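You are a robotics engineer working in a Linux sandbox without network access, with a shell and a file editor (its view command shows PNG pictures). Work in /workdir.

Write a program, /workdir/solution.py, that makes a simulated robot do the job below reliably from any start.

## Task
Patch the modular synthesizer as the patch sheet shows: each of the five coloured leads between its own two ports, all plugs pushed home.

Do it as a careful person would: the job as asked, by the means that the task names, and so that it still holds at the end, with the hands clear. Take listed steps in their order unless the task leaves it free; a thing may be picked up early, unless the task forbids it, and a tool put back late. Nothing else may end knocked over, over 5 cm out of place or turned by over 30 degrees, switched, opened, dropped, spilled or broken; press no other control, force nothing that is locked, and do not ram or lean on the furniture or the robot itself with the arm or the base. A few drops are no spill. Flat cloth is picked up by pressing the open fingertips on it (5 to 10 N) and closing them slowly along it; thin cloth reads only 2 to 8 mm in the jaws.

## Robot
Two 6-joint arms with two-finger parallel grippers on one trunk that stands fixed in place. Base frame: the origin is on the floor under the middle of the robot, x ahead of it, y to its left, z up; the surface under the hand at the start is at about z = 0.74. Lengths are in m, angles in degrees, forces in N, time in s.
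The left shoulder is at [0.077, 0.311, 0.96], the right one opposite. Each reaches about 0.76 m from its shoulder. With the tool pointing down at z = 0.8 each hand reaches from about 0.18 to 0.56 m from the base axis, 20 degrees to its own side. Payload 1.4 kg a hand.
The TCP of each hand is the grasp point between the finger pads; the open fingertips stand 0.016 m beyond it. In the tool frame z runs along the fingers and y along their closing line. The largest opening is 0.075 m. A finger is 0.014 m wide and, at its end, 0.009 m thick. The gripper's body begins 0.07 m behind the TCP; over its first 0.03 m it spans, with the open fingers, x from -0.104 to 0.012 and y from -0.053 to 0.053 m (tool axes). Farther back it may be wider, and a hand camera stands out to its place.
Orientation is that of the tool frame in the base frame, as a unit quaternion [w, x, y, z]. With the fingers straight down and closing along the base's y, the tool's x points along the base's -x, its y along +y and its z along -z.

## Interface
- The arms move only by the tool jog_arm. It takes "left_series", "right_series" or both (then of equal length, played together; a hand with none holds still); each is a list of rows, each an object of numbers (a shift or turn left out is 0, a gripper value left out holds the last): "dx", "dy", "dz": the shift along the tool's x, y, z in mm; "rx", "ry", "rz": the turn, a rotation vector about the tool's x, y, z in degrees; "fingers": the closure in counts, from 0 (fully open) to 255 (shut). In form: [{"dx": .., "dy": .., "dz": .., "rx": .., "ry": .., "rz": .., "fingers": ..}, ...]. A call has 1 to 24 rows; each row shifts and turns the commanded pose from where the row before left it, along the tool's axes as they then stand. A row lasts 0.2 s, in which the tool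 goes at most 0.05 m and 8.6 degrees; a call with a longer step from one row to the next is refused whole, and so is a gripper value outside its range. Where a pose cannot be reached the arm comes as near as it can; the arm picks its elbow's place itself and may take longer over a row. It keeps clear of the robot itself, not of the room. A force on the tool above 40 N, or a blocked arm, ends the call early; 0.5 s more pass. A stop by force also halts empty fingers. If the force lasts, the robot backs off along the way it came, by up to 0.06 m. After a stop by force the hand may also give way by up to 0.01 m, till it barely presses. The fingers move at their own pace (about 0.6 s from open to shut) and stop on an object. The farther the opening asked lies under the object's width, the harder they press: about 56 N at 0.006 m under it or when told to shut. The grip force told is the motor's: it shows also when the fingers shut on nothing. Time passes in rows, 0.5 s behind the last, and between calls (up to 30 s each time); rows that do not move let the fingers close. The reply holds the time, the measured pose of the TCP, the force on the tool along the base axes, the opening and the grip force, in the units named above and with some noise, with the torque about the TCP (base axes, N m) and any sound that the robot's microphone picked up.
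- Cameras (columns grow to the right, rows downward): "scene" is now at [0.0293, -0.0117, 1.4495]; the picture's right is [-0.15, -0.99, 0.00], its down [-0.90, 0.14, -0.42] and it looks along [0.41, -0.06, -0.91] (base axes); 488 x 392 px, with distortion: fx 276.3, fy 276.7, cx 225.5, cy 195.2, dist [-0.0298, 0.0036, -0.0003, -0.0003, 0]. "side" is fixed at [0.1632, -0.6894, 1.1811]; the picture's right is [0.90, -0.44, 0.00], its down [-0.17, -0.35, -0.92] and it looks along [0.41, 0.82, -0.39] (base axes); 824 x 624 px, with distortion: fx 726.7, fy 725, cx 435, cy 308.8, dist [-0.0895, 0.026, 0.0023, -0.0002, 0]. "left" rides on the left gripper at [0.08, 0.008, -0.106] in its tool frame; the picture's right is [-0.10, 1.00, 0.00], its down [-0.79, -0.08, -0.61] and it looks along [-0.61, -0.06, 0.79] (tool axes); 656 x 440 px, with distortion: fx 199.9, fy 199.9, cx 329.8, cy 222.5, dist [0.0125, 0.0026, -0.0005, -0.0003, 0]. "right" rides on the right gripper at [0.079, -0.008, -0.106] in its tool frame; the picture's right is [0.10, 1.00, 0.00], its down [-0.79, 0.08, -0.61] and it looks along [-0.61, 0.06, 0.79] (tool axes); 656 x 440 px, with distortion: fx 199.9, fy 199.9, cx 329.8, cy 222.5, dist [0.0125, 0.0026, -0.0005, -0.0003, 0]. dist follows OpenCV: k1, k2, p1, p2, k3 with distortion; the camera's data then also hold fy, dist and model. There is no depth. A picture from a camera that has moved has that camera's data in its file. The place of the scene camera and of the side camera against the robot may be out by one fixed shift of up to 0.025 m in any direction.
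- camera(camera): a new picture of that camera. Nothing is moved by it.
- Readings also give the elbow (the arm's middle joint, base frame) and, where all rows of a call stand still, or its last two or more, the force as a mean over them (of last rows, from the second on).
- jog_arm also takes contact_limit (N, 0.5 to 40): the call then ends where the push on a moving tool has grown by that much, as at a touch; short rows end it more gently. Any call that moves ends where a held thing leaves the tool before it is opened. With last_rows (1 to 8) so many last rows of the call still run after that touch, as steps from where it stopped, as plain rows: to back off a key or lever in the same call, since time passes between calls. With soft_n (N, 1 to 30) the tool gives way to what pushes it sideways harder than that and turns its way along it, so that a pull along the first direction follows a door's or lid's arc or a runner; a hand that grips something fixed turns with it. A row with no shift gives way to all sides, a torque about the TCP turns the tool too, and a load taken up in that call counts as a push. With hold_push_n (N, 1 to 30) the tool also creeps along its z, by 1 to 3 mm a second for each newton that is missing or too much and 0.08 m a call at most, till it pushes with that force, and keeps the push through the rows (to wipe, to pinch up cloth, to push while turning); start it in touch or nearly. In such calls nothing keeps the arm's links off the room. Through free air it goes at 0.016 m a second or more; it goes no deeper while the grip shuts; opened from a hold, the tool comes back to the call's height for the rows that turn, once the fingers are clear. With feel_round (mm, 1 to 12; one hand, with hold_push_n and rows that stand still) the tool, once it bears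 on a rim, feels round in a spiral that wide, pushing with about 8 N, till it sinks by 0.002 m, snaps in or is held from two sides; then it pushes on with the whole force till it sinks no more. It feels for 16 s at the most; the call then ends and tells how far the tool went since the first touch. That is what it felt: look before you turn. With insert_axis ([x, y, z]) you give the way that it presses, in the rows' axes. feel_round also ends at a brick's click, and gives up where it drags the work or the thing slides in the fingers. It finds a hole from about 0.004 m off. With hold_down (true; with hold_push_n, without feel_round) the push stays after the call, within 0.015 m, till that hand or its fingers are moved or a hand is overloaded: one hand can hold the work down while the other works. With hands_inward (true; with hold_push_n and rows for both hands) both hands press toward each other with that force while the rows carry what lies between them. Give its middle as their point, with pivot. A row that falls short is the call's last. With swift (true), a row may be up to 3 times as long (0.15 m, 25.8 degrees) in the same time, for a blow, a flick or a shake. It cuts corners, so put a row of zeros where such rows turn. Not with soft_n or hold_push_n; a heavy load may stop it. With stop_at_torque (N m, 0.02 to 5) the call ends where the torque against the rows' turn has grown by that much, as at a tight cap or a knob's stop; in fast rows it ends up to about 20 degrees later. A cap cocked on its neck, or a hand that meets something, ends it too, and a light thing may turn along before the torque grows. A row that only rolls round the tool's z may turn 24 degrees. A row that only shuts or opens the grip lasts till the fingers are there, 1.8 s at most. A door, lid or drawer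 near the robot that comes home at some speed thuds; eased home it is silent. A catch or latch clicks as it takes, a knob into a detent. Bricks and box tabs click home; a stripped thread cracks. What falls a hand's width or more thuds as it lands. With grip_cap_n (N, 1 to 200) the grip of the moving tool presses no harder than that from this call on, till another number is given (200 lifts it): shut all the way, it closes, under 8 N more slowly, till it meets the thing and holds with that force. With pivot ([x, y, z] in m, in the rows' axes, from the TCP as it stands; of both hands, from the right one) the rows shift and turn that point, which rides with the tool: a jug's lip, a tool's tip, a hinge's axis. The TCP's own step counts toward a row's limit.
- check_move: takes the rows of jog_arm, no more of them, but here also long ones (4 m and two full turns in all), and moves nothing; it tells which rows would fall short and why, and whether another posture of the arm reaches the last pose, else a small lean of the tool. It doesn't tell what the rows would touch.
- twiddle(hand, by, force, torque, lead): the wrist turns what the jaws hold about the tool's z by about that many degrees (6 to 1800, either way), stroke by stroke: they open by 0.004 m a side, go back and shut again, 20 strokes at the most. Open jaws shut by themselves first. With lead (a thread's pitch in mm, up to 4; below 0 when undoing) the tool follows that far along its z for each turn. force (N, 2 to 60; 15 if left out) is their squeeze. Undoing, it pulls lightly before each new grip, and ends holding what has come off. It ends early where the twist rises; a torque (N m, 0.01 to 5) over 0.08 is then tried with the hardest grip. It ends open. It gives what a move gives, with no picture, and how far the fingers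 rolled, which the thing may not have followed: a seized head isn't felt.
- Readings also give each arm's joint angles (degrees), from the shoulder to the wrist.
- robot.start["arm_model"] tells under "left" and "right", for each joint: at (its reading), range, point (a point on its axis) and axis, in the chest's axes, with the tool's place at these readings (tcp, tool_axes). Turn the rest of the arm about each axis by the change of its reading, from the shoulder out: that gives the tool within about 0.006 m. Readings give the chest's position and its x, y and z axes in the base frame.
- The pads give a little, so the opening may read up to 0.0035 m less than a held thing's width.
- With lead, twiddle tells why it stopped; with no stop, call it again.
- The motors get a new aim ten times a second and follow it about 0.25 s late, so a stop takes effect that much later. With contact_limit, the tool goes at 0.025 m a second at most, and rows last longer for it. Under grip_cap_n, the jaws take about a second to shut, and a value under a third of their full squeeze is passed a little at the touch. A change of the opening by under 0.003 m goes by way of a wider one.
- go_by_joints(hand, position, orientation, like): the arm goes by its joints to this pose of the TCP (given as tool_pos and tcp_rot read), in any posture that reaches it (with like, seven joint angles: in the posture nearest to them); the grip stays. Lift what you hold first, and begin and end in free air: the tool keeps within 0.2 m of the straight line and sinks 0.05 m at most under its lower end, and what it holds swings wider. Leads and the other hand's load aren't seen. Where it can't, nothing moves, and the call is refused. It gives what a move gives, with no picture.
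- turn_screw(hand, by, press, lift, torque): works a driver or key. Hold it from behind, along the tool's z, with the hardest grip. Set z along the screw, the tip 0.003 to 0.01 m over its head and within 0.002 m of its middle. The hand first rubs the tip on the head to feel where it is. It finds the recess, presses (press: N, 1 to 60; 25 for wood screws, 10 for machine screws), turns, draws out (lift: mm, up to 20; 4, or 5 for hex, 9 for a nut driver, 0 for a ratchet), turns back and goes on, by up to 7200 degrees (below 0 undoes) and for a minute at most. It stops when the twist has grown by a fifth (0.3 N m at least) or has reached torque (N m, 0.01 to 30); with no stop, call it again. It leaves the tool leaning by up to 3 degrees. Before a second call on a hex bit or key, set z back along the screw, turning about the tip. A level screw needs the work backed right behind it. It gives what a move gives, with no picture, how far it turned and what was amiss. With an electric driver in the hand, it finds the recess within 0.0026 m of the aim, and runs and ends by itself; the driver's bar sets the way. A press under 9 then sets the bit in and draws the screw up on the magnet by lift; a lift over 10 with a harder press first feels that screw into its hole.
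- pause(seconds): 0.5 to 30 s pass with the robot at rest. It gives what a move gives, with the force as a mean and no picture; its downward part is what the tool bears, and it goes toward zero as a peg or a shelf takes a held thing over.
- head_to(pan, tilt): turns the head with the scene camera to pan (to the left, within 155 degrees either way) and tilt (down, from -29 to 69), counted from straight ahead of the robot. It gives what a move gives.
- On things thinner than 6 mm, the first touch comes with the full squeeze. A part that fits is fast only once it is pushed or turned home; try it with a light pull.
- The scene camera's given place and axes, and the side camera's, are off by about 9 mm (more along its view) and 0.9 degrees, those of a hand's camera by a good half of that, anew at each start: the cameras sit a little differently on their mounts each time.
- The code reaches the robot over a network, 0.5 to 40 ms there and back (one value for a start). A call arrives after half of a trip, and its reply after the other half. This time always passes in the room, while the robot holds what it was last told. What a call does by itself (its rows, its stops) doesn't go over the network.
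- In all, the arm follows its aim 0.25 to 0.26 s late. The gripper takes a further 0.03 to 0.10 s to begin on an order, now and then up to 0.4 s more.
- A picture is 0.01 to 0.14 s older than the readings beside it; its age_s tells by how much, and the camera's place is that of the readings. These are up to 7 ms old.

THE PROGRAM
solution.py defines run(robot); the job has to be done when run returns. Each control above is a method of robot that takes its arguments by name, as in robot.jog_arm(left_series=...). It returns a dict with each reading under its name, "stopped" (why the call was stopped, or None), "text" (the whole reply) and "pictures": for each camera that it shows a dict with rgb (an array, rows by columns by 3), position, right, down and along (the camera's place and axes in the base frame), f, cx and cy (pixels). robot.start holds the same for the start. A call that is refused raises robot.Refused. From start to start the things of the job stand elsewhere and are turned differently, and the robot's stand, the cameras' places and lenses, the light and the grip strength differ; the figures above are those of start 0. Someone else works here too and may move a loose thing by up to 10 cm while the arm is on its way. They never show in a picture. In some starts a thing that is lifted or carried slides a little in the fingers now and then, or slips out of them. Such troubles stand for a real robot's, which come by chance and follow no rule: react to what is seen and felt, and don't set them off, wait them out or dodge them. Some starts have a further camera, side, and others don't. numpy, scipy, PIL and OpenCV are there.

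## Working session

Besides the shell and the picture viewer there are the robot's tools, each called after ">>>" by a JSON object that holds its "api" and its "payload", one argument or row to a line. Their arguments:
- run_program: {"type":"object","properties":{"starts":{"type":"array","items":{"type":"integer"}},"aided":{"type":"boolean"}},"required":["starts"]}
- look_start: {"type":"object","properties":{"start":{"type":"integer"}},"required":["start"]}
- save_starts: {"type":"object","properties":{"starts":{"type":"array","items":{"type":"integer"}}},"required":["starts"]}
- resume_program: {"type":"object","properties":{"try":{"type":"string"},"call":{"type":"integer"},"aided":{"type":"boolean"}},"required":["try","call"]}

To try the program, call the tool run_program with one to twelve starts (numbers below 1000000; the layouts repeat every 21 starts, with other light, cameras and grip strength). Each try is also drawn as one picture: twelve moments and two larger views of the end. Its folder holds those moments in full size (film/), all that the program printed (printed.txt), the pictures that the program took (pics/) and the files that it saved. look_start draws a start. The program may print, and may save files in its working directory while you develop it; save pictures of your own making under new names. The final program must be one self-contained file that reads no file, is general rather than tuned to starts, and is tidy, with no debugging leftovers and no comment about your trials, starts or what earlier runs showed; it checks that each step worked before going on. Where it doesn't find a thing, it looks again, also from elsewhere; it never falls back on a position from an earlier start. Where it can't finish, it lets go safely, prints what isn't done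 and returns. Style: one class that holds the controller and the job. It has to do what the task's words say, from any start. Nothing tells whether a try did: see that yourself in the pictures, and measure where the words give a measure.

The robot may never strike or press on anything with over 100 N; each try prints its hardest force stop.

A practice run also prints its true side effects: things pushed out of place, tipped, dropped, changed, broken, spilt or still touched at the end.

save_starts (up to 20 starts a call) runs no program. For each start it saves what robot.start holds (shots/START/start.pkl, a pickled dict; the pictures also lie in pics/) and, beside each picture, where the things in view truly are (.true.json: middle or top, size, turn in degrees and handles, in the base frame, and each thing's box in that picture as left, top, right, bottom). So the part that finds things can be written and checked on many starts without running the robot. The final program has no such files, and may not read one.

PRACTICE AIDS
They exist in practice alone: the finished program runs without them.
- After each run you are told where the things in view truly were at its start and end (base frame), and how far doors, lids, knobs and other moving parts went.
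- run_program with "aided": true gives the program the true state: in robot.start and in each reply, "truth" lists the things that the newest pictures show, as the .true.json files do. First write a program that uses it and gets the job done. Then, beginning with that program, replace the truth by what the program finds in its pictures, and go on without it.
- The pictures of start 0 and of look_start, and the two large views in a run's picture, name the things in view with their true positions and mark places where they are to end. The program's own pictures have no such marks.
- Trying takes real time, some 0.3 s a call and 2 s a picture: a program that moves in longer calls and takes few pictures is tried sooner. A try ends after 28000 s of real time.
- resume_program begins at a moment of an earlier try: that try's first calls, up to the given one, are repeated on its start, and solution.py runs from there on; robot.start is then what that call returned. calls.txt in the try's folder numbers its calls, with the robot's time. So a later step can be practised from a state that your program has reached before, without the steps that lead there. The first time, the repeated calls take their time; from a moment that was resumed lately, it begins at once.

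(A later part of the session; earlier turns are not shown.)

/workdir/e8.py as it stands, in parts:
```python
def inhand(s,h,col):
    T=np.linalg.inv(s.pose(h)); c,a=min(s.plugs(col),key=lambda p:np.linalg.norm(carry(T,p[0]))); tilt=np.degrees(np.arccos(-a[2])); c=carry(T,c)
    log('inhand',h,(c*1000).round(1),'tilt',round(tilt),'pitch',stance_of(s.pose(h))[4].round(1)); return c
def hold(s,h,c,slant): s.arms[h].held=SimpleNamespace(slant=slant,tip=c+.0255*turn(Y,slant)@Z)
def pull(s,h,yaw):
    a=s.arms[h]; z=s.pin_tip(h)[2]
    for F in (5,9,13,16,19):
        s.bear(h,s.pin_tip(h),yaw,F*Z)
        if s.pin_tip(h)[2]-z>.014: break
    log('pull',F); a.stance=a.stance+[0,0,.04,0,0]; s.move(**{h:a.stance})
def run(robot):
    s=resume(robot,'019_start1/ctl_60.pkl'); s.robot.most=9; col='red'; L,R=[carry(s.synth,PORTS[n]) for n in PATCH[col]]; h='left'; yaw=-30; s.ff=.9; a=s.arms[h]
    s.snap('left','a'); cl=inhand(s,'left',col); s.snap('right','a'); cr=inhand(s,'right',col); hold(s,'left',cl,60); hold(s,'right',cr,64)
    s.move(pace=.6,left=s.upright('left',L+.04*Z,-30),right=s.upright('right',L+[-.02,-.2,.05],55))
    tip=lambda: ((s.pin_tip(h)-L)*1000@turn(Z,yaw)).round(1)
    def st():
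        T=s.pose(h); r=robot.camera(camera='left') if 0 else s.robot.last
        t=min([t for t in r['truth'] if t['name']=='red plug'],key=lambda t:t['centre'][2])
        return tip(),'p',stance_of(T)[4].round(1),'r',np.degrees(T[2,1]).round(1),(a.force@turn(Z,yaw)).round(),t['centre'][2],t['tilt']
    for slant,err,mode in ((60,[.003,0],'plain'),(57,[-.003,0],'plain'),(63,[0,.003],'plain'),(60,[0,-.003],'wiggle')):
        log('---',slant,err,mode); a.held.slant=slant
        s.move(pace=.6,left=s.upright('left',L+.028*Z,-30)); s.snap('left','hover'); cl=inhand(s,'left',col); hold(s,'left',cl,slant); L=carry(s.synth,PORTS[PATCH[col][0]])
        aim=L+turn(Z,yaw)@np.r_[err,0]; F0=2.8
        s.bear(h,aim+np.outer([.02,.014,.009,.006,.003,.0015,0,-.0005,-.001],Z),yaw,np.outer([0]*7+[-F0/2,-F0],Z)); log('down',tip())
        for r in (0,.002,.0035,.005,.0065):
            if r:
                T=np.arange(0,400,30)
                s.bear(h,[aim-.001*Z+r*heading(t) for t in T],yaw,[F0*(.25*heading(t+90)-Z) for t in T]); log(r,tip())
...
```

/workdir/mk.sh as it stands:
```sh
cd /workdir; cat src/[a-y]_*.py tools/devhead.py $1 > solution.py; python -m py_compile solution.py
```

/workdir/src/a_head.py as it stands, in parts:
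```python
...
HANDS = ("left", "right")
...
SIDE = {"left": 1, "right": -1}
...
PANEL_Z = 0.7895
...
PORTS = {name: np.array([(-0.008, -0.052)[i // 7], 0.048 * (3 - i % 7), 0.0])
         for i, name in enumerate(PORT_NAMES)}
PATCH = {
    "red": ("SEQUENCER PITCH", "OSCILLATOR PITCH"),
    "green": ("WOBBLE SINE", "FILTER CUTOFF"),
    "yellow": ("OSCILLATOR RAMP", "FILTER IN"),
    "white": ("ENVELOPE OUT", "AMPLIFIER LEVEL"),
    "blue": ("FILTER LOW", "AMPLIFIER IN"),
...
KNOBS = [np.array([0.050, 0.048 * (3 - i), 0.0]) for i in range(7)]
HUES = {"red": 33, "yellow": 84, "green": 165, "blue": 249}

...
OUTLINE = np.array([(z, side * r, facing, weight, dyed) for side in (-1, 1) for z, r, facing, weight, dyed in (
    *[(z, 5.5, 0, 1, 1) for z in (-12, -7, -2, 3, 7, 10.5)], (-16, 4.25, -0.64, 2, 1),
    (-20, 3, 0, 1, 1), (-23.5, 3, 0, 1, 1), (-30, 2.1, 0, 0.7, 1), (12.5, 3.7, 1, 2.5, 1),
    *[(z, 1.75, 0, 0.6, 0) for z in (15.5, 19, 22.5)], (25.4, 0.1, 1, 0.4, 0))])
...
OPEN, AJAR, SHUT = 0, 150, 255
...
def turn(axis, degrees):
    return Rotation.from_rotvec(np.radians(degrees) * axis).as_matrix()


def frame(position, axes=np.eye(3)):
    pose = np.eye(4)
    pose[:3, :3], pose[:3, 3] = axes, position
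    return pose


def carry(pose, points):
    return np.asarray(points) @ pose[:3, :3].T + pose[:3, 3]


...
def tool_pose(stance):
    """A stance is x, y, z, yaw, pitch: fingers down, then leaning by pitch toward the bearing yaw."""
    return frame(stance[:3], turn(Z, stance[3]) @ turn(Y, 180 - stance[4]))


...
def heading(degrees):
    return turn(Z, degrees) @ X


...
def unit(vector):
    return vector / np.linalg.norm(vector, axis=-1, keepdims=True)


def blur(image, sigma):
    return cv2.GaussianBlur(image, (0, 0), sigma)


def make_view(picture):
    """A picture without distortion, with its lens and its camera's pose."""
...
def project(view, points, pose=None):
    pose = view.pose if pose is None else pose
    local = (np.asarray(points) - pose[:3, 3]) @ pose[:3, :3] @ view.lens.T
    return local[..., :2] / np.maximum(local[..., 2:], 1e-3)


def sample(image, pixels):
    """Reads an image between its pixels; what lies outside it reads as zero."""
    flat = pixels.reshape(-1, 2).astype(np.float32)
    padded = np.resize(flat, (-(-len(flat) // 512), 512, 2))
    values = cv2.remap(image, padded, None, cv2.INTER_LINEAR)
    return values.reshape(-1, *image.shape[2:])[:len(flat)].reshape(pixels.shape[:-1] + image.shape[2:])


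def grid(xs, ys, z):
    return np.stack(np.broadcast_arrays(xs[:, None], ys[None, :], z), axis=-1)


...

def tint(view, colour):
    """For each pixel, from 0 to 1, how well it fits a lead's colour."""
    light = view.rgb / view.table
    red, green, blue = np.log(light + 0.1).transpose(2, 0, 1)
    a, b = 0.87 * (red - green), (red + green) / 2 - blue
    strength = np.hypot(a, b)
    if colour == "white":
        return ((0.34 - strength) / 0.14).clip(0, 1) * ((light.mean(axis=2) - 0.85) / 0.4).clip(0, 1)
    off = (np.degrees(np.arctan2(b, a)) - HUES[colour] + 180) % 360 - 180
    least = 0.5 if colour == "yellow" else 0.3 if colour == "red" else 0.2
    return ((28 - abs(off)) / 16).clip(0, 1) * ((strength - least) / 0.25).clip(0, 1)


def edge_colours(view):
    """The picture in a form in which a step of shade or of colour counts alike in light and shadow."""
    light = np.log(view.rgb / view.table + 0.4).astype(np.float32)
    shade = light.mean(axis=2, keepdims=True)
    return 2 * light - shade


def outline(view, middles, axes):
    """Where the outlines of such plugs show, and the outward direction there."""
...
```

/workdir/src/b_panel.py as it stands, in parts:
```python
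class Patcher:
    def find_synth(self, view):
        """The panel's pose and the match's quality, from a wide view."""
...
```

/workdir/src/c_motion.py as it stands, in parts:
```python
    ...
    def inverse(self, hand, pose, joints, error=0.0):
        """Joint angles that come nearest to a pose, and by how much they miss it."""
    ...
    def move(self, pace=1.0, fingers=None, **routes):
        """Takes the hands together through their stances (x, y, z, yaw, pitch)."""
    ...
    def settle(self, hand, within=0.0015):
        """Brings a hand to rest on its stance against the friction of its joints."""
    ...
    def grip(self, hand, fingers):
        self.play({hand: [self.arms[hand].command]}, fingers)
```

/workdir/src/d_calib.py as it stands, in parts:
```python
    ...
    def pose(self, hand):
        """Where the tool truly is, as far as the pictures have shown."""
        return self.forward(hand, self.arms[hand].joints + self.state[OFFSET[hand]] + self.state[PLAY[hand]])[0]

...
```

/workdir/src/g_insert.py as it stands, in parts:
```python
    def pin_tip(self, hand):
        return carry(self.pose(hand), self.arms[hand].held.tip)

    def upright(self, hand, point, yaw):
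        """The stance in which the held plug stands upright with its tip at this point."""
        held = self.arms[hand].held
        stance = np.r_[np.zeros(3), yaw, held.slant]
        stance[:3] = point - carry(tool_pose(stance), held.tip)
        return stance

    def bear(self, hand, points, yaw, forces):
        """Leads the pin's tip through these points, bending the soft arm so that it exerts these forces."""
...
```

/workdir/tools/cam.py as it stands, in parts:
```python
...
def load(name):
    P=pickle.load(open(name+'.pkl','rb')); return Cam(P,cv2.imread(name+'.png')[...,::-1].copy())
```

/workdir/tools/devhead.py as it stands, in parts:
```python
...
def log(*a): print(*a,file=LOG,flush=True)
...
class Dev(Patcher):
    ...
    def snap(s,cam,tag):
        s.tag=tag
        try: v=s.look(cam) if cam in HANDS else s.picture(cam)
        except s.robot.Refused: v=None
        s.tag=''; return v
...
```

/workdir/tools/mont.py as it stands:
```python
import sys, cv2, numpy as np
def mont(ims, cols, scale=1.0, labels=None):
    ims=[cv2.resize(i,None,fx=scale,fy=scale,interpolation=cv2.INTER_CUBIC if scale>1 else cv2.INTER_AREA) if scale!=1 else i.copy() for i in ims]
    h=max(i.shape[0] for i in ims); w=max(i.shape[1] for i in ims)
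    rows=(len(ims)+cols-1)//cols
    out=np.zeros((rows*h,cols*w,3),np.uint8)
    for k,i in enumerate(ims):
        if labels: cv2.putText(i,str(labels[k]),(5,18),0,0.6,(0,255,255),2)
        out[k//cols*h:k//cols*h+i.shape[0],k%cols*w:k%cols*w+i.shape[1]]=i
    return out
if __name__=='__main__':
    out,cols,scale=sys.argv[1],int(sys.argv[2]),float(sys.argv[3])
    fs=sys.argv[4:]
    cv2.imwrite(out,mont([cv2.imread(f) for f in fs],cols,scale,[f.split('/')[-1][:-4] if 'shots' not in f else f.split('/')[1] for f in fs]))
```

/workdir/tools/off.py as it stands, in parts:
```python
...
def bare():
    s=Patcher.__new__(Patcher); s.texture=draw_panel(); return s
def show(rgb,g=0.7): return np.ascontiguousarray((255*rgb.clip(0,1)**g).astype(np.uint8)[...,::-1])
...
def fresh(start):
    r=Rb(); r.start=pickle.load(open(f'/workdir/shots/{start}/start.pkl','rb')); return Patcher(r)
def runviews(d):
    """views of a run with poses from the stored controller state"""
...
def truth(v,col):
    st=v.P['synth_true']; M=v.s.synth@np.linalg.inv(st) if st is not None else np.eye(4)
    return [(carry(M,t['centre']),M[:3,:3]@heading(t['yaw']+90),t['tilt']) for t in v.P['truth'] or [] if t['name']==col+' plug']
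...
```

```bash
cd /workdir && sed -n '72,80p;104,112p' runs/027_start1/calls.txt | cut -c1-330; echo; tail -12 runs/013_start1/calls.txt | cut -c1-330
```

```text
72 81.8 s jog_arm
73 82.7 s jog_arm
74 83.5 s jog_arm
75 84.2 s jog_arm
76 84.9 s jog_arm
77 86.2 s jog_arm
78 87.5 s jog_arm
79 88.6 s jog_arm
80 89.3 s jog_arm
104 110.8 s jog_arm
105 111.5 s jog_arm
106 112.3 s jog_arm
107 113.0 s jog_arm
108 114.4 s jog_arm
109 116.3 s jog_arm
110 118.1 s jog_arm
111 118.8 s jog_arm
112 119.5 s jog_arm

87 58.7 s jog_arm
88 58.7 s camera
89 58.8 s camera
90 58.8 s camera
91 59.8 s jog_arm
92 59.8 s camera
93 60.8 s jog_arm
94 60.8 s camera
95 62.0 s jog_arm
96 62.0 s camera
97 63.1 s jog_arm
98 63.1 s camera
```

```bash
cd /workdir && python - <<'EOF'
s=open('e8.py').read()
a=s.index("    for slant,err,mode"); 
s=s[:a]+'''    for k,(slant,err) in enumerate(((57,[0,0]),(60,[.004,0]),(64,[-.003,.003]),(55,[0,-.004]),(60,[.003,.003]),(60,[-.004,-.002]))):
        log('---',slant,err); a.held.slant=slant
        s.move(pace=.6,left=s.upright('left',L+.028*Z,-30)); s.snap('left','hover'); cl=inhand(s,'left',col); hold(s,'left',cl,60 if k else 57); a.held.slant=slant; L=carry(s.synth,PORTS[PATCH[col][0]])
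        aim=L+turn(Z,yaw)@np.r_[err,0]; F0=2.8
        s.bear(h,aim+np.outer([.02,.014,.009,.006,.003,.0015,0,-.0005,-.001],Z),yaw,np.outer([0]*7+[-F0/2,-F0],Z)); log('down',tip())
        for r in (0,.002,.0035,.005,.0065):
            if r:
                T=np.arange(0,400,30)
                s.bear(h,[aim-.001*Z+r*heading(t) for t in T],yaw,[F0*(.25*heading(t+90)-Z) for t in T]); t0=tip()
            s.bear(h,s.pin_tip(h),yaw,-8*Z); log(r,t0 if r else '','test',tip())
            if tip()[2]<-3.5: break
        else: continue
        n=len(s.sounds)
        for j in range(2):
            if k:
              for F in (11,13,15,17,19,21):
                ok=s.bear(h,s.pin_tip(h),yaw,-F*Z)
                if len(s.sounds)>n or not ok: break
              log('pr',F,*st())
            s.bear(h,s.pin_tip(h),yaw,-4*Z); s.bear(h,s.pin_tip(h),yaw,0*Z); log('rest',*st())
            if len(s.sounds)>n: break
            d=s.pin_tip(h)[2]; s.grip(h,187); hold(s,h,np.array([.0035,0,.013]),60); s.move(left=s.upright(h,np.r_[L[:2],d],yaw)); s.settle(h,.001); s.grip(h,SHUT); log('regrip',*st()); k=1
        pull(s,h,yaw)
'''
open('e8.py','w').write(s)
EOF
sh mk.sh e8.py
```

```text
(no output)
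```

>>> {"api": "resume_program", "payload": {
  "try": "019_start1",
  "call": 60,
  "aided": true
}}

```text
start 1: the program ran to its end; ended at 189 s after 116 calls; force stops 0; side effects: ms red lead a is still touched; ms red lead b is still touched; picture: runs/028_start1/film.png
truly, at the start (base frame, m): red synth lead middle [0.304, -0.059, 0.743]; red plug middle [0.4, -0.043, 0.746], turned -93.0 degrees; red plug middle [0.398, -0.085, 0.746], turned -93.0 degrees; yellow synth lead middle [0.39, 0.304, 0.743]; yellow plug middle [0.488, 0.304, 0.746], turned -103.0 degrees; yellow plug middle [0.479, 0.263, 0.746], turned -103.0 degrees; green synth lead middle [0.453, -0.21, 0.743]; green plug middle [0.551, -0.203, 0.746], turned -98.0 degrees; green plug middle [0.545, -0.245, 0.746], turned -98.0 degrees; blue synth lead middle [0.302, 0.119, 0.743]; blue plug middle [0.395, 0.149, 0.746], turned -84.0 degrees; blue plug middle [0.399, 0.108, 0.746], turned -84.0 degrees; white synth lead middle [0.279, 0.039, 0.743]; white plug middle [0.371, 0.073, 0.746], turned -82.0 degrees; white plug middle [0.377, 0.031, 0.746], turned -82.0 degrees; low block middle [0.305, 0.368, 0.755], turned -94.0 degrees
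truly, at the end (base frame, m): red synth lead middle [0.558, 0.09, 0.926]; red plug middle [0.517, -0.01, 0.866], turned 100.0 degrees; red plug middle [0.544, 0.19, 0.852], turned 146.0 degrees; yellow synth lead middle [0.39, 0.304, 0.743]; yellow plug middle [0.488, 0.304, 0.746], turned -103.0 degrees; yellow plug middle [0.479, 0.263, 0.746], turned -103.0 degrees; green synth lead middle [0.453, -0.21, 0.743]; green plug middle [0.551, -0.203, 0.746], turned -98.0 degrees; green plug middle [0.545, -0.245, 0.746], turned -98.0 degrees; blue synth lead middle [0.302, 0.119, 0.743]; blue plug middle [0.395, 0.149, 0.746], turned -84.0 degrees; blue plug middle [0.399, 0.108, 0.746], turned -84.0 degrees; white synth lead middle [0.279, 0.039, 0.743]; white plug middle [0.371, 0.073, 0.746], turned -82.0 degrees; white plug middle [0.377, 0.031, 0.746], turned -82.0 degrees; modular synthesizer middle [0.556, 0.048, 0.766], turned -86.0 degrees
```

```bash
cd /workdir && cat runs/028_start1/log.txt | grep -v look | tr -s ' ' | cut -c1-200
```

```text
inhand left [-7. 1.1 8.9] tilt 3 pitch 60.0
inhand right [ 3.7 1.2 11.2] tilt 8 pitch 60.0
--- 57 [0, 0]
inhand left [-7.2 -0. 10.7] tilt 1 pitch 57.6
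down [-0.9 1. -2.9]
0 test [ -2. 1.4 -10.1]
rest [ 0.1 0.1 -7.3] p 57.8 r 0.0 [-0. -0. -3.] 0.807 1
 settle left [-2. 1.5 -4.1] -> [-2.3 0.6 -1.4] 4
regrip [-1.9 1.5 -8.3] p 59.8 r 0.3 [-1. -0. 0.] 0.807 1
 > 78 heard: snap
pr 13 [ -3.8 0.9 -18. ] p 60.9 r 0.3 [ 1. 0. 12.] 0.802 3
rest [ -1.2 0.2 -14.1] p 60.2 r -0.1 [-4. -1. -1.] 0.802 1
 > 84 heard: pop
pull 16
--- 60 [0.004, 0]
inhand left [ 2.5 -0. 13.6] tilt 1 pitch 59.9
down [ 1.3 1.4 -1.3]
0 test [ 0.6 1.2 -2.6]
0.002 [ 1.4 2.1 -1.1] test [-2. 1.5 -6.6]
 > 94 heard: snap
pr 15 [ -3.8 0.8 -17.9] p 60.5 r 0.0 [ 0. -0. 10.] 0.803 2
rest [ -0.1 0.3 -12. ] p 60.9 r 0.2 [ 1. 0. -4.] 0.803 2
 > 100 heard: pop
pull 16
--- 64 [-0.003, 0.003]
inhand left [ 2.2 0.3 13.6] tilt 5 pitch 63.8
down [-2.4 1.9 -1.3]
0 test [-2.3 -0.1 -2.4]
0.002 [-1.7 2.8 -2.1] test [-1.8 1.7 -5.7]
 STOP 112 stopped in row 1 (left hand): the arm was blocked; the commanded pose is now the measured one
pr 19 [ 0.2 -0.5 -8.2] p 66.5 r 0.7 [-1. 1. 2.] 0.807 7
rest [ 0.8 -0.3 -8.2] p 64.3 r -0.2 [-7. 1. 4.] 0.807 5
 settle left [ -5. -0.6 -10.4] -> [ 0.3 0.2 -0.6] 1
regrip [ 0.4 -0.1 -9.2] p 59.6 r 0.2 [ 0. 1. -1.] 0.807 1
 > 120 heard: snap
pr 13 [ -2.3 -0.1 -19.5] p 60.2 r 0.0 [ 1. -0. 11.] 0.802 1
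rest [ 0.5 -0.7 -15.1] p 60.4 r 0.1 [-3. 0. 3.] 0.802 0
 > 127 heard: pop
pull 19
--- 55 [0, -0.004]
inhand left [ 1.4 0.5 12.5] tilt 7 pitch 53.8
down [ 0.7 -5.5 -1.1]
0 test [ 0.3 -6.6 -2.8]
0.002 [ 2.1 -3.2 -0.8] test [ 2.2 -5.4 -2.4]
0.0035 [ 4.3 -2. -0.4] test [ 4.3 -4.1 -2.3]
0.005 [ 5.2 -1.8 -0.7] test [ 5.7 -5.3 -2.3]
0.0065 [ 5.2 -2. -0.5] test [ 5.5 -5.3 -2.3]
--- 60 [0.003, 0.003]
inhand left [ 1.7 0.9 12.8] tilt 2 pitch 57.8
down [ 0.8 0.8 -5.8]
0 test [ 0.3 -0.3 -10.9]
 > 145 heard: snap
pr 11 [ -0.1 -1.5 -16.8] p 60.4 r -0.1 [ 0. 1. 10.] 0.802 1
rest [ 1.7 -0. -13.3] p 60.0 r -0.1 [-5. -1. 0.] 0.802 0
 STOP 151 stopped in row 1 (left hand): the arm was blocked; the commanded pose is now the measured one
 > 152 heard: pop
pull 19
--- 60 [-0.004, -0.002]
inhand left [ 1.9 1. 12.3] tilt 0 pitch 60.7
down [-3.9 -1.1 -0.4]
0 test [-4.9 -0.7 -1.8]
0.002 [-3. 1. -0.2] test [-3.6 0.2 -1.9]
0.0035 [-2.9 1.3 0.2] test [-3.4 0.1 -1.4]
0.005 [-1.5 1.1 -0.1] test [-1.8 0.1 -2.1]
0.0065 [-1.4 3.7 -1.4] test [-1. 2.3 -6.9]
 > 169 heard: snap
pr 17 [ -2.1 -1.1 -18.9] p 60.8 r 0.5 [ 0. -0. 12.] 0.802 2
rest [ 0.2 3.4 -12.5] p 60.0 r 0.4 [-0. -1. -4.] 0.802 0
 > 175 heard: pop
pull 16
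```

```bash
cd /workdir
cat > /tmp/t3.py <<'EOF'
exec(open('/workdir/tools/off.py').read())
import collections
S=collections.defaultdict(list)
for k,c0 in enumerate(PATCH):
    for v in runviews(f'runs/024_start{k}'):
        kind=v.name.split('_')[-1]
        if v.cam not in HANDS or kind not in('high','over','far','near','round'): continue
        for col in PATCH:
            for c,a,t in truth(v,col):
                lying=c[2]<.75
                if lying!=(kind in('high','over')) or c[2]>.95: continue
                if not lying: a=-Z
                px=project(v,c+np.outer([-.008,0,.008],a)); 
                if np.linalg.norm(c-v.pose[:3,3])>.33: continue
                L=sample(v.rgb,px).mean(0)/v.table
                if L.sum()<.05: continue
                r,g,b=np.log(L+.1); A,B=.87*(r-g),(r+g)/2-b
                S[col,lying].append((np.degrees(np.arctan2(B,A))%360,np.hypot(A,B),L.mean()))
for k in sorted(S):
    a=np.array(S[k]); print(k,len(a),*[np.percentile(a[:,j],[0,10,50,90,100]).round(2 if j else 0) for j in range(3)])
# layouts: closest neighbours
for n in range(21):
    T=json.load(open(glob.glob(f'shots/{n}/pics/*scene.true.json')[0])); T=T if isinstance(T,list) else T.get('things',T)
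    P=[(t['name'],np.array(t['centre'][:2])) for t in T if t['name'].endswith('plug')]
    print(n,len(P),[ (c[0],sorted(int(1000*min(np.linalg.norm(p-q) for m,q in P if q is not p)) for nm,p in P if nm.startswith(c))) for c in PATCH if min([min(np.linalg.norm(p-q) for m,q in P if q is not p) for nm,p in P if nm.startswith(c)]+[1])<.033],end=' | ')
EOF
python /tmp/t3.py
```

```text
('blue', np.False_) 6 [247. 247. 248. 249. 250.] [0.68 0.68 0.74 0.85 0.89] [0.43 0.43 0.48 0.52 0.53]
('blue', np.True_) 12 [246. 246. 247. 248. 248.] [0.79 0.79 0.82 0.88 0.89] [0.83 0.87 0.95 1.13 1.16]
('green', np.False_) 6 [142. 143. 148. 155. 157.] [0.64 0.65 0.69 0.7  0.7 ] [0.33 0.34 0.39 0.5  0.53]
('green', np.True_) 5 [164. 165. 167. 170. 170.] [0.68 0.68 0.74 0.75 0.76] [0.63 0.65 0.7  0.75 0.76]
('red', np.False_) 6 [36. 37. 37. 38. 38.] [1.19 1.21 1.27 1.31 1.32] [0.34 0.37 0.47 0.51 0.51]
('red', np.True_) 9 [25. 29. 30. 31. 32.] [0.24 0.49 0.91 0.99 1.  ] [0.75 0.77 0.82 0.95 1.  ]
('white', np.False_) 6 [56. 57. 59. 60. 60.] [0.06 0.07 0.14 0.23 0.24] [0.8  0.89 1.07 1.26 1.33]
('white', np.True_) 11 [  8.  21.  45. 267. 290.] [0.   0.01 0.03 0.06 0.06] [1.34 1.39 1.71 1.82 1.88]
('yellow', np.False_) 6 [80. 80. 81. 82. 84.] [1.6  1.61 1.63 1.69 1.69] [0.5  0.53 0.63 0.74 0.8 ]
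('yellow', np.True_) 6 [82. 82. 83. 83. 83.] [1.16 1.18 1.32 1.48 1.6 ] [0.95 0.95 1.1  1.16 1.17]
0 10 [] | 1 10 [] | 2 10 [] | 3 10 [] | 4 10 [] | 5 10 [] | 6 10 [] | 7 10 [] | 8 10 [('y', [18, 18]), ('b', [25, 25])] | 9 10 [] | 10 10 [] | 11 10 [] | 12 10 [] | 13 10 [] | 14 10 [] | 15 10 [] | 16 10 [('b', [24, 24])] | 17 9 [('w', [30, 30])] | 18 10 [] | 19 10 [] | 20 10 [('w', [28, 28])] | 
```

```bash
cd /workdir && cat > /tmp/t4.py <<'EOF'
exec(open('/workdir/tools/off.py').read())
s=fresh(0); print(np.degrees(s.arms['left'].limits).round().tolist())
for n in range(21):
    T=json.load(open(glob.glob(f'shots/{n}/pics/*scene.true.json')[0]))
    t=[t for t in T if t['name']=='modular synthesizer']
    if not t: print(n,'no synth'); continue
    S=frame([*t[0]['centre'][:2],PANEL_Z],turn(Z,t[0]['yaw']+90)); out=[]
    for col in PATCH:
        for h,p in zip(HANDS,PATCH[col]):
            hole=carry(S,PORTS[p]); best={}
            for slant in(56,60,64):
                best[slant]=None
                for yaw in (30,35,40,45,50,55,60,25,20,15,10):
                    ok=True
                    for z in(.022,.065):
                        y=-yaw*SIDE[h]; st=[*(hole+z*Z-.0095*heading(y)),y,slant]
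                        q,m=s.inverse(h,tool_pose(st),np.radians([-30*SIDE[h],50,60,20,0,0]))
                        ok&=m<.0005
                    if ok: best[slant]=yaw; break
            if set(best.values())!={30}: out.append((col[0],h[0],list(best.values())))
    print(n,np.round(S[:2,3],2),out)
EOF
python /tmp/t4.py
```

```text
[[-148.0, 173.0], [-88.0, 118.0], [2.0, 175.0], [-88.0, 88.0], [2.0, 178.0], [-118.0, 118.0]]Traceback (most recent call last):
  File "/tmp/t4.py", line 5, in <module>
    t=[t for t in T if t['name']=='modular synthesizer']
                       ~^^^^^^^^
TypeError: string indices must be integers, not 'str'
```

```bash
cd /workdir && python -c "
import json;T=json.load(open('shots/0/pics/000_scene.true.json'));print(type(T),list(T)[:5]); print(str(T)[:600])"; python - <<'EOF'
s=open('/tmp/t4.py').read()
s=s.replace("T=json.load(open(glob.glob(f'shots/{n}/pics/*scene.true.json')[0]))","T=sum([json.load(open(f))['things'] for f in glob.glob(f'shots/{n}/pics/*.true.json')],[])").replace("[-30*SIDE[h],50,60,20,0,0]","[-30*SIDE[h],50,70,20,90,0]")
open('/tmp/t4.py','w').write(s)
EOF
python /tmp/t4.py
```

```text
<class 'dict'> ['time_s', 'things']
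{'time_s': 0.0, 'things': [{'name': 'red synth lead', 'centre': [0.291, -0.078, 0.744], 'corners': [[0.243, -0.047, 0.744], [0.233, -0.078, 0.742], [0.352, -0.124, 0.745], [0.366, -0.076, 0.747]], 'top_z': 0.747, 'box': [231, 188, 256, 235]}, {'name': 'red plug', 'centre': [0.389, -0.08, 0.746], 'size': [0.011, 0.011, 0.051], 'yaw': -101.0, 'tilt': 88, 'foot_top_z': [0.739, 0.753], 'box': [235, 173, 240, 189]}, {'name': 'red plug', 'centre': [0.374, -0.133, 0.746], 'size': [0.011, 0.011, 0.051], 'yaw': -112.0, 'tilt': 90, 'foot_top_z': [0.74, 0.751], 'box': [254, 175, 260, 191]}, {'name': 'yel
[[-148.0, 173.0], [-88.0, 118.0], [2.0, 175.0], [-88.0, 88.0], [2.0, 178.0], [-118.0, 118.0]]
0 no synth
1 no synth
2 no synth
3 no synth
4 no synth
5 no synth
6 no synth
7 no synth
8 no synth
9 no synth
10 no synth
11 no synth
12 no synth
13 no synth
14 no synth
15 no synth
16 no synth
17 no synth
18 no synth
19 no synth
20 no synth
```

```bash
cd /workdir && python - <<'EOF'
s=open('/tmp/t4.py').read()
a=s.index("    T=sum"); b=s.index("    for col in PATCH")
s=s[:a]+"    st=pickle.load(open(f'shots/{n}/start.pkl','rb')); S,q=s.find_synth(make_view(st['pictures']['scene'])); out=[round(float(q),2)]\n"+s[b:]
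open('/tmp/t4.py','w').write(s)
EOF
python /tmp/t4.py
```

```text
[[-148.0, 173.0], [-88.0, 118.0], [2.0, 175.0], [-88.0, 88.0], [2.0, 178.0], [-118.0, 118.0]]
0 [0.56 0.  ] [0.76]
1 [0.56 0.06] [0.64]
2 [ 0.57 -0.04] [0.71]
3 [0.56 0.05] [0.67]
4 [ 0.55 -0.1 ] [0.59]
5 [ 0.58 -0.03] [0.54]
6 [ 0.57 -0.04] [0.68]
7 [ 0.58 -0.06] [0.67]
8 [ 0.55 -0.07] [0.65]
9 [ 0.57 -0.02] [0.7]
10 [ 0.53 -0.06] [0.65]
11 [ 0.54 -0.06] [0.54]
12 [ 0.54 -0.03] [0.41]
13 [ 0.57 -0.12] [0.7]
14 [ 0.58 -0.04] [0.58]
15 [0.56 0.01] [0.71]
16 [ 0.57 -0.01] [0.68]
17 [0.56 0.01] [0.6]
18 [ 0.55 -0.03] [0.57]
19 [ 0.57 -0.11] [0.84]
20 [0.58 0.12] [0.7, ('r', 'r', [None, None, 30])]
```

```bash
cd /workdir && cat > /tmp/t5.py <<'EOF'
exec(open('/workdir/tools/off.py').read())
ims=[]
for n in (20,1,3,8,13,15,9,12,14):
    st=pickle.load(open(f'shots/{n}/start.pkl','rb')); v=make_view(st['pictures']['scene'])
    g=grid(np.arange(.7,.18,-.0018),np.arange(.55,-.48,-.0018),.745)
    ims.append(show(sample(v.rgb,project(v,g))))
cv2.imwrite('v/a.png',mont(ims,3,labels=(20,1,3,8,13,15,9,12,14)))
names={}
for n in range(21):
    for f in glob.glob(f'shots/{n}/pics/*.true.json'):
        for t in json.load(open(f))['things']:
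            if 'plug' not in t['name'] and 'lead' not in t['name']: names.setdefault(t['name'],{})[n]=(t['centre'],t.get('size'))
for k,v in names.items(): print(k,len(v),list(v.items())[:2])
EOF
python /tmp/t5.py
```

```text
low block 14 [(0, ([0.305, 0.395, 0.755], [0.04, 0.04, 0.03])), (1, ([0.305, 0.368, 0.755], [0.04, 0.04, 0.03]))]
brown mailer left front ear 3 [(3, ([0.304, -0.368, 0.741], None)), (17, ([0.304, -0.468, 0.741], None))]
short block 4 [(4, ([0.385, 0.318, 0.767], [0.04, 0.04, 0.055])), (5, ([0.385, 0.318, 0.767], [0.04, 0.04, 0.055]))]
brown mailer front wall 1 [(17, ([0.303, -0.57, 0.741], None))]
```

View /workdir/v/a.png

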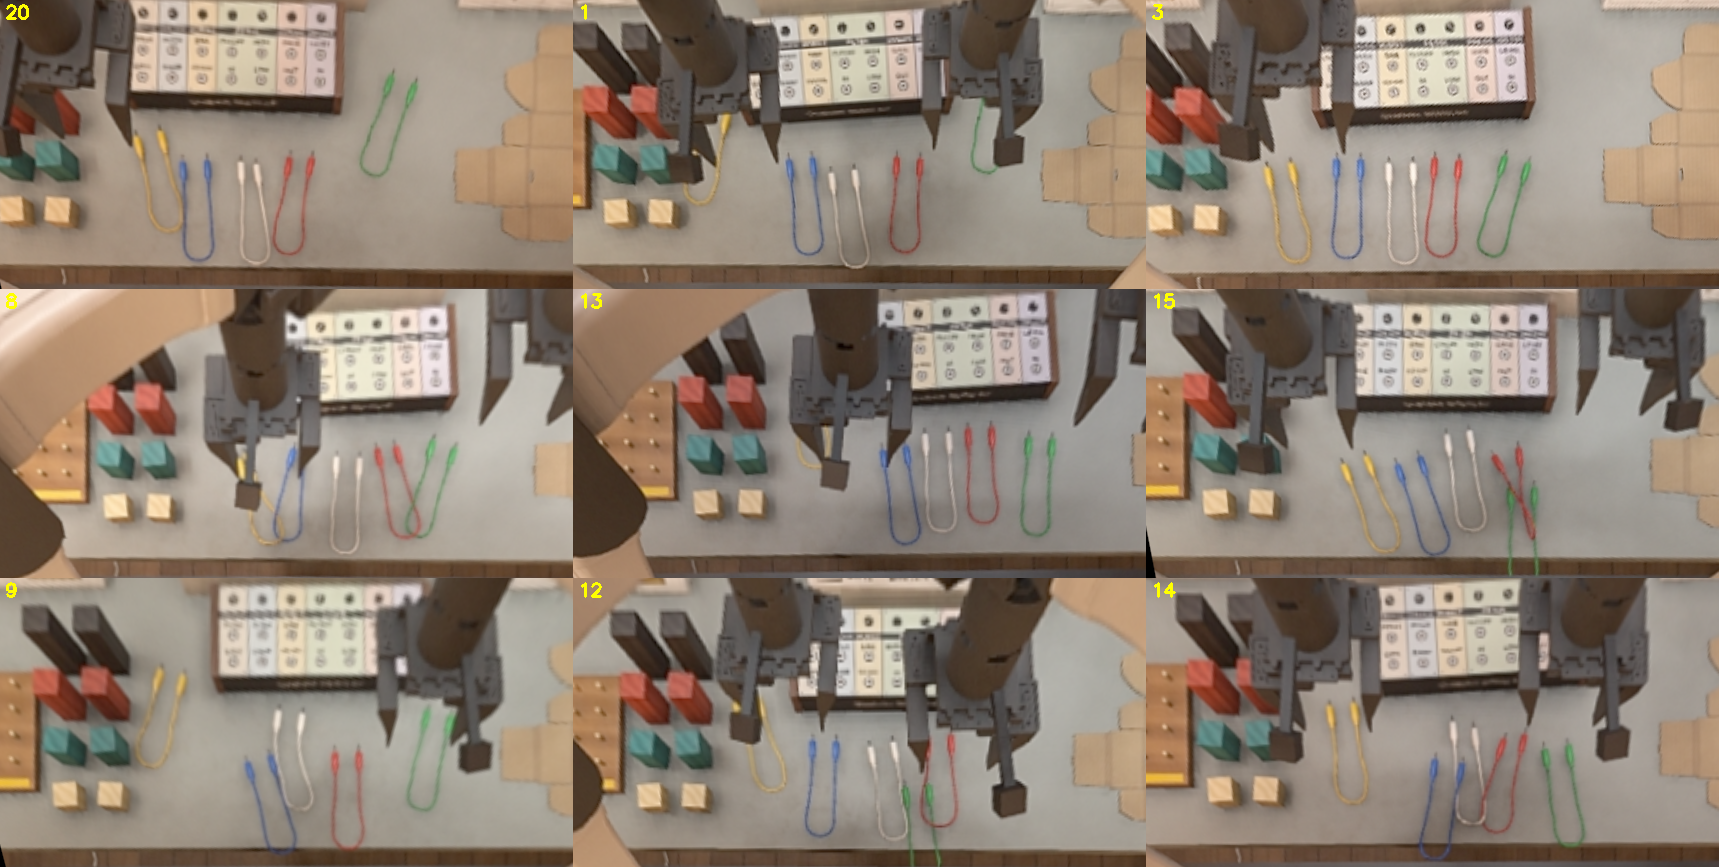

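```bash
cd /workdir && python - <<'EOF'
s=open('src/a_head.py').read()
s=s.replace('''HUES = {"red": 33, "yellow": 84, "green": 165, "blue": 249}''','''# A lead's hue, how far it may be off, and its least strength of colour.
DYES = {"red": (32, 22, 0.35), "yellow": (82, 22, 0.7), "green": (157, 36, 0.3), "blue": (248, 32, 0.3)}''')
a=s.index("def tint("); b=s.index("def edge_colours")
s=s[:a]+'''def tint(view, colour, lying=False):
    """For each pixel, from 0 to 1, how well it fits a lead's colour; a lying plug is well lit."""
    light = view.rgb / view.table
    red, green, blue = np.log(light + 0.1).transpose(2, 0, 1)
    a, b = 0.87 * (red - green), (red + green) / 2 - blue
    strength = np.hypot(a, b)
    if colour == "white":
        most, darkest = (0.3, 1.0) if lying else (0.5, 0.25)
        return ((most - strength) / 0.15).clip(0, 1) * ((light.mean(axis=2) - darkest) / 0.35).clip(0, 1)
    hue, width, least = DYES[colour]
    off = (np.degrees(np.arctan2(b, a)) - hue + 180) % 360 - 180
    return (2.2 * (1 - abs(off) / width)).clip(0, 1) * ((strength - least) / 0.2).clip(0, 1)


'''+s[b:]
open('src/a_head.py','w').write(s)
EOF
cat > /tmp/t6.py <<'EOF'
exec(open('/workdir/tools/off.py').read())
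def seek(self, view, colour, middles, axes, most=2, lying=False, eps=.02, bl=.6, sm=0):
        colours = blur(edge_colours(view), bl)
        gy, gx = np.gradient(colours, axis=(0, 1))
        field = np.dstack([(gx * gx - gy * gy).sum(2), 2 * (gx * gy).sum(2)])
        power=(gx * gx + gy * gy).sum(2, keepdims=True)
        field = blur(field / (power + eps ** 2), 0.6)
        rough=np.sqrt(power[...,0]); rough=rough/(rough+.04)
        dye = tint(view, colour, lying)
        middles = middles[sample(dye, project(view, middles)) > 0.4]
        inner = np.array([-11, -5, 3, 9, -21, -29, -36, 19, 33])[:, None] / 1000
        shares = np.array([1, 1, 1, 1, 0.5, 0.5, 0.5, -0.5, -0.5]) / 5.5
        weights = OUTLINE[:, 3] / OUTLINE[:, 3].sum()
        found = []
        for axis in axes:
            px=project(view, middles[:, None] + inner * axis)
            fill = sample(dye, px) @ shares
            likely = np.nonzero(fill > 0.3)[0]
            if not len(likely): continue
            pixels, normals = outline(view, middles[likely], axis[None])
            nx, ny = normals[..., 0], normals[..., 1]
            edges = (sample(field, pixels) * np.stack([nx * nx - ny * ny, 2 * nx * ny], -1)).sum(-1) @ weights
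            scores = (edges - sm*sample(rough,px[likely,:4]).mean(1))* (0.6 + 0.4 * fill[likely])
            found += [(scores[k], middles[likely[k]], axis) for k in np.argsort(-scores)[:40]]
        best = []
        for match in sorted(found, key=lambda match: -match[0]):
            sight = unit(match[1] - view.pose[:3, 3])
            if len(best) < most and all(np.linalg.norm(np.cross(other[1] - match[1], sight)) > 0.011 for other in best):
                best.append(match)
        return best
for k,col in ((3,'white'),(1,'green')):
    V=runviews(f'runs/024_start{k}'); s=bare()
    for kw in (dict(),dict(eps=.01),dict(eps=.01,sm=.3),dict(eps=.006,bl=.8,sm=.3))[:4 if k==3 else 1]:
      print(col,kw)
      for v in V:
        if v.name.endswith(('far','near','round')):
            tr=min(truth(v,col),key=lambda p:p[0][2])[0]; t0=time.time()
            mid=tr+np.array([.01,-.012,.008]); sight=unit((mid-v.pose[:3,3])*[1,1,0]); ac=np.cross(sight,Z)
            g=np.arange(-.045,.045,.001); pts=np.concatenate([(mid+g[:,None,None]*ac+g[None,:,None]*Z+d*sight).reshape(-1,3) for d in(-.03,-.015,0,.015,.03)])
            m=seek(s,v,col,pts,[turn(sight,a)@-Z for a in range(-12,13,6)],3,**kw)
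            print('  ',v.name[-5:],[(round(float(x[0]),2),round(float(np.linalg.norm(np.cross(x[1]-tr,unit(tr-v.pose[:3,3])))*1000))) for x in m],round(time.time()-t0,1))
EOF
python /tmp/t6.py
```

```text
white {}
   t_far [(0.79, 3), (0.56, 15), (0.48, 43)] 2.0
   _near [(0.44, 4), (0.42, 44), (0.37, 26)] 3.5
   round [(0.65, 3), (0.43, 20), (0.41, 45)] 2.8
   t_far [(0.53, 0), (0.49, 53), (0.42, 62)] 3.6
   _near [(0.53, 1), (0.49, 40), (0.49, 31)] 3.6
   round [(0.65, 0), (0.45, 16), (0.45, 37)] 3.5
white {'eps': 0.01}
   t_far [(0.79, 3), (0.57, 15), (0.48, 43)] 1.7
   _near [(0.47, 4), (0.45, 45), (0.39, 35)] 3.5
   round [(0.68, 3), (0.46, 45), (0.44, 23)] 3.3
   t_far [(0.54, 0), (0.53, 53), (0.46, 62)] 4.5
   _near [(0.54, 1), (0.53, 40), (0.52, 31)] 3.9
   round [(0.66, 0), (0.49, 46), (0.48, 37)] 3.4
white {'eps': 0.01, 'sm': 0.3}
   t_far [(0.62, 3), (0.41, 15), (0.32, 62)] 1.7
   _near [(0.37, 44), (0.35, 39), (0.33, 45)] 4.1
   round [(0.54, 3), (0.38, 32), (0.37, 23)] 4.2
   t_far [(0.42, 0), (0.32, 49), (0.31, 62)] 4.6
   _near [(0.45, 40), (0.41, 1), (0.39, 31)] 4.5
   round [(0.54, 0), (0.42, 43), (0.38, 24)] 3.9
white {'eps': 0.006, 'bl': 0.8, 'sm': 0.3}
   t_far [(0.63, 3), (0.41, 15), (0.4, 59)] 1.7
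   _near [(0.43, 42), (0.4, 36), (0.37, 45)] 3.8
   round [(0.54, 3), (0.43, 24), (0.41, 36)] 3.4
   t_far [(0.42, 0), (0.39, 38), (0.36, 49)] 4.5
   _near [(0.47, 40), (0.44, 1), (0.42, 51)] 3.8
   round [(0.54, 0), (0.47, 43), (0.4, 24)] 3.2
green {}
   t_far [(0.66, 1)] 0.2
   _near [(0.69, 0), (0.31, 13)] 0.2
   round [(0.78, 1), (0.39, 16)] 0.2
   t_far [(0.62, 1)] 0.2
   _near [(0.71, 2), (0.35, 11)] 0.2
   round [(0.72, 1), (0.29, 15)] 0.3
```

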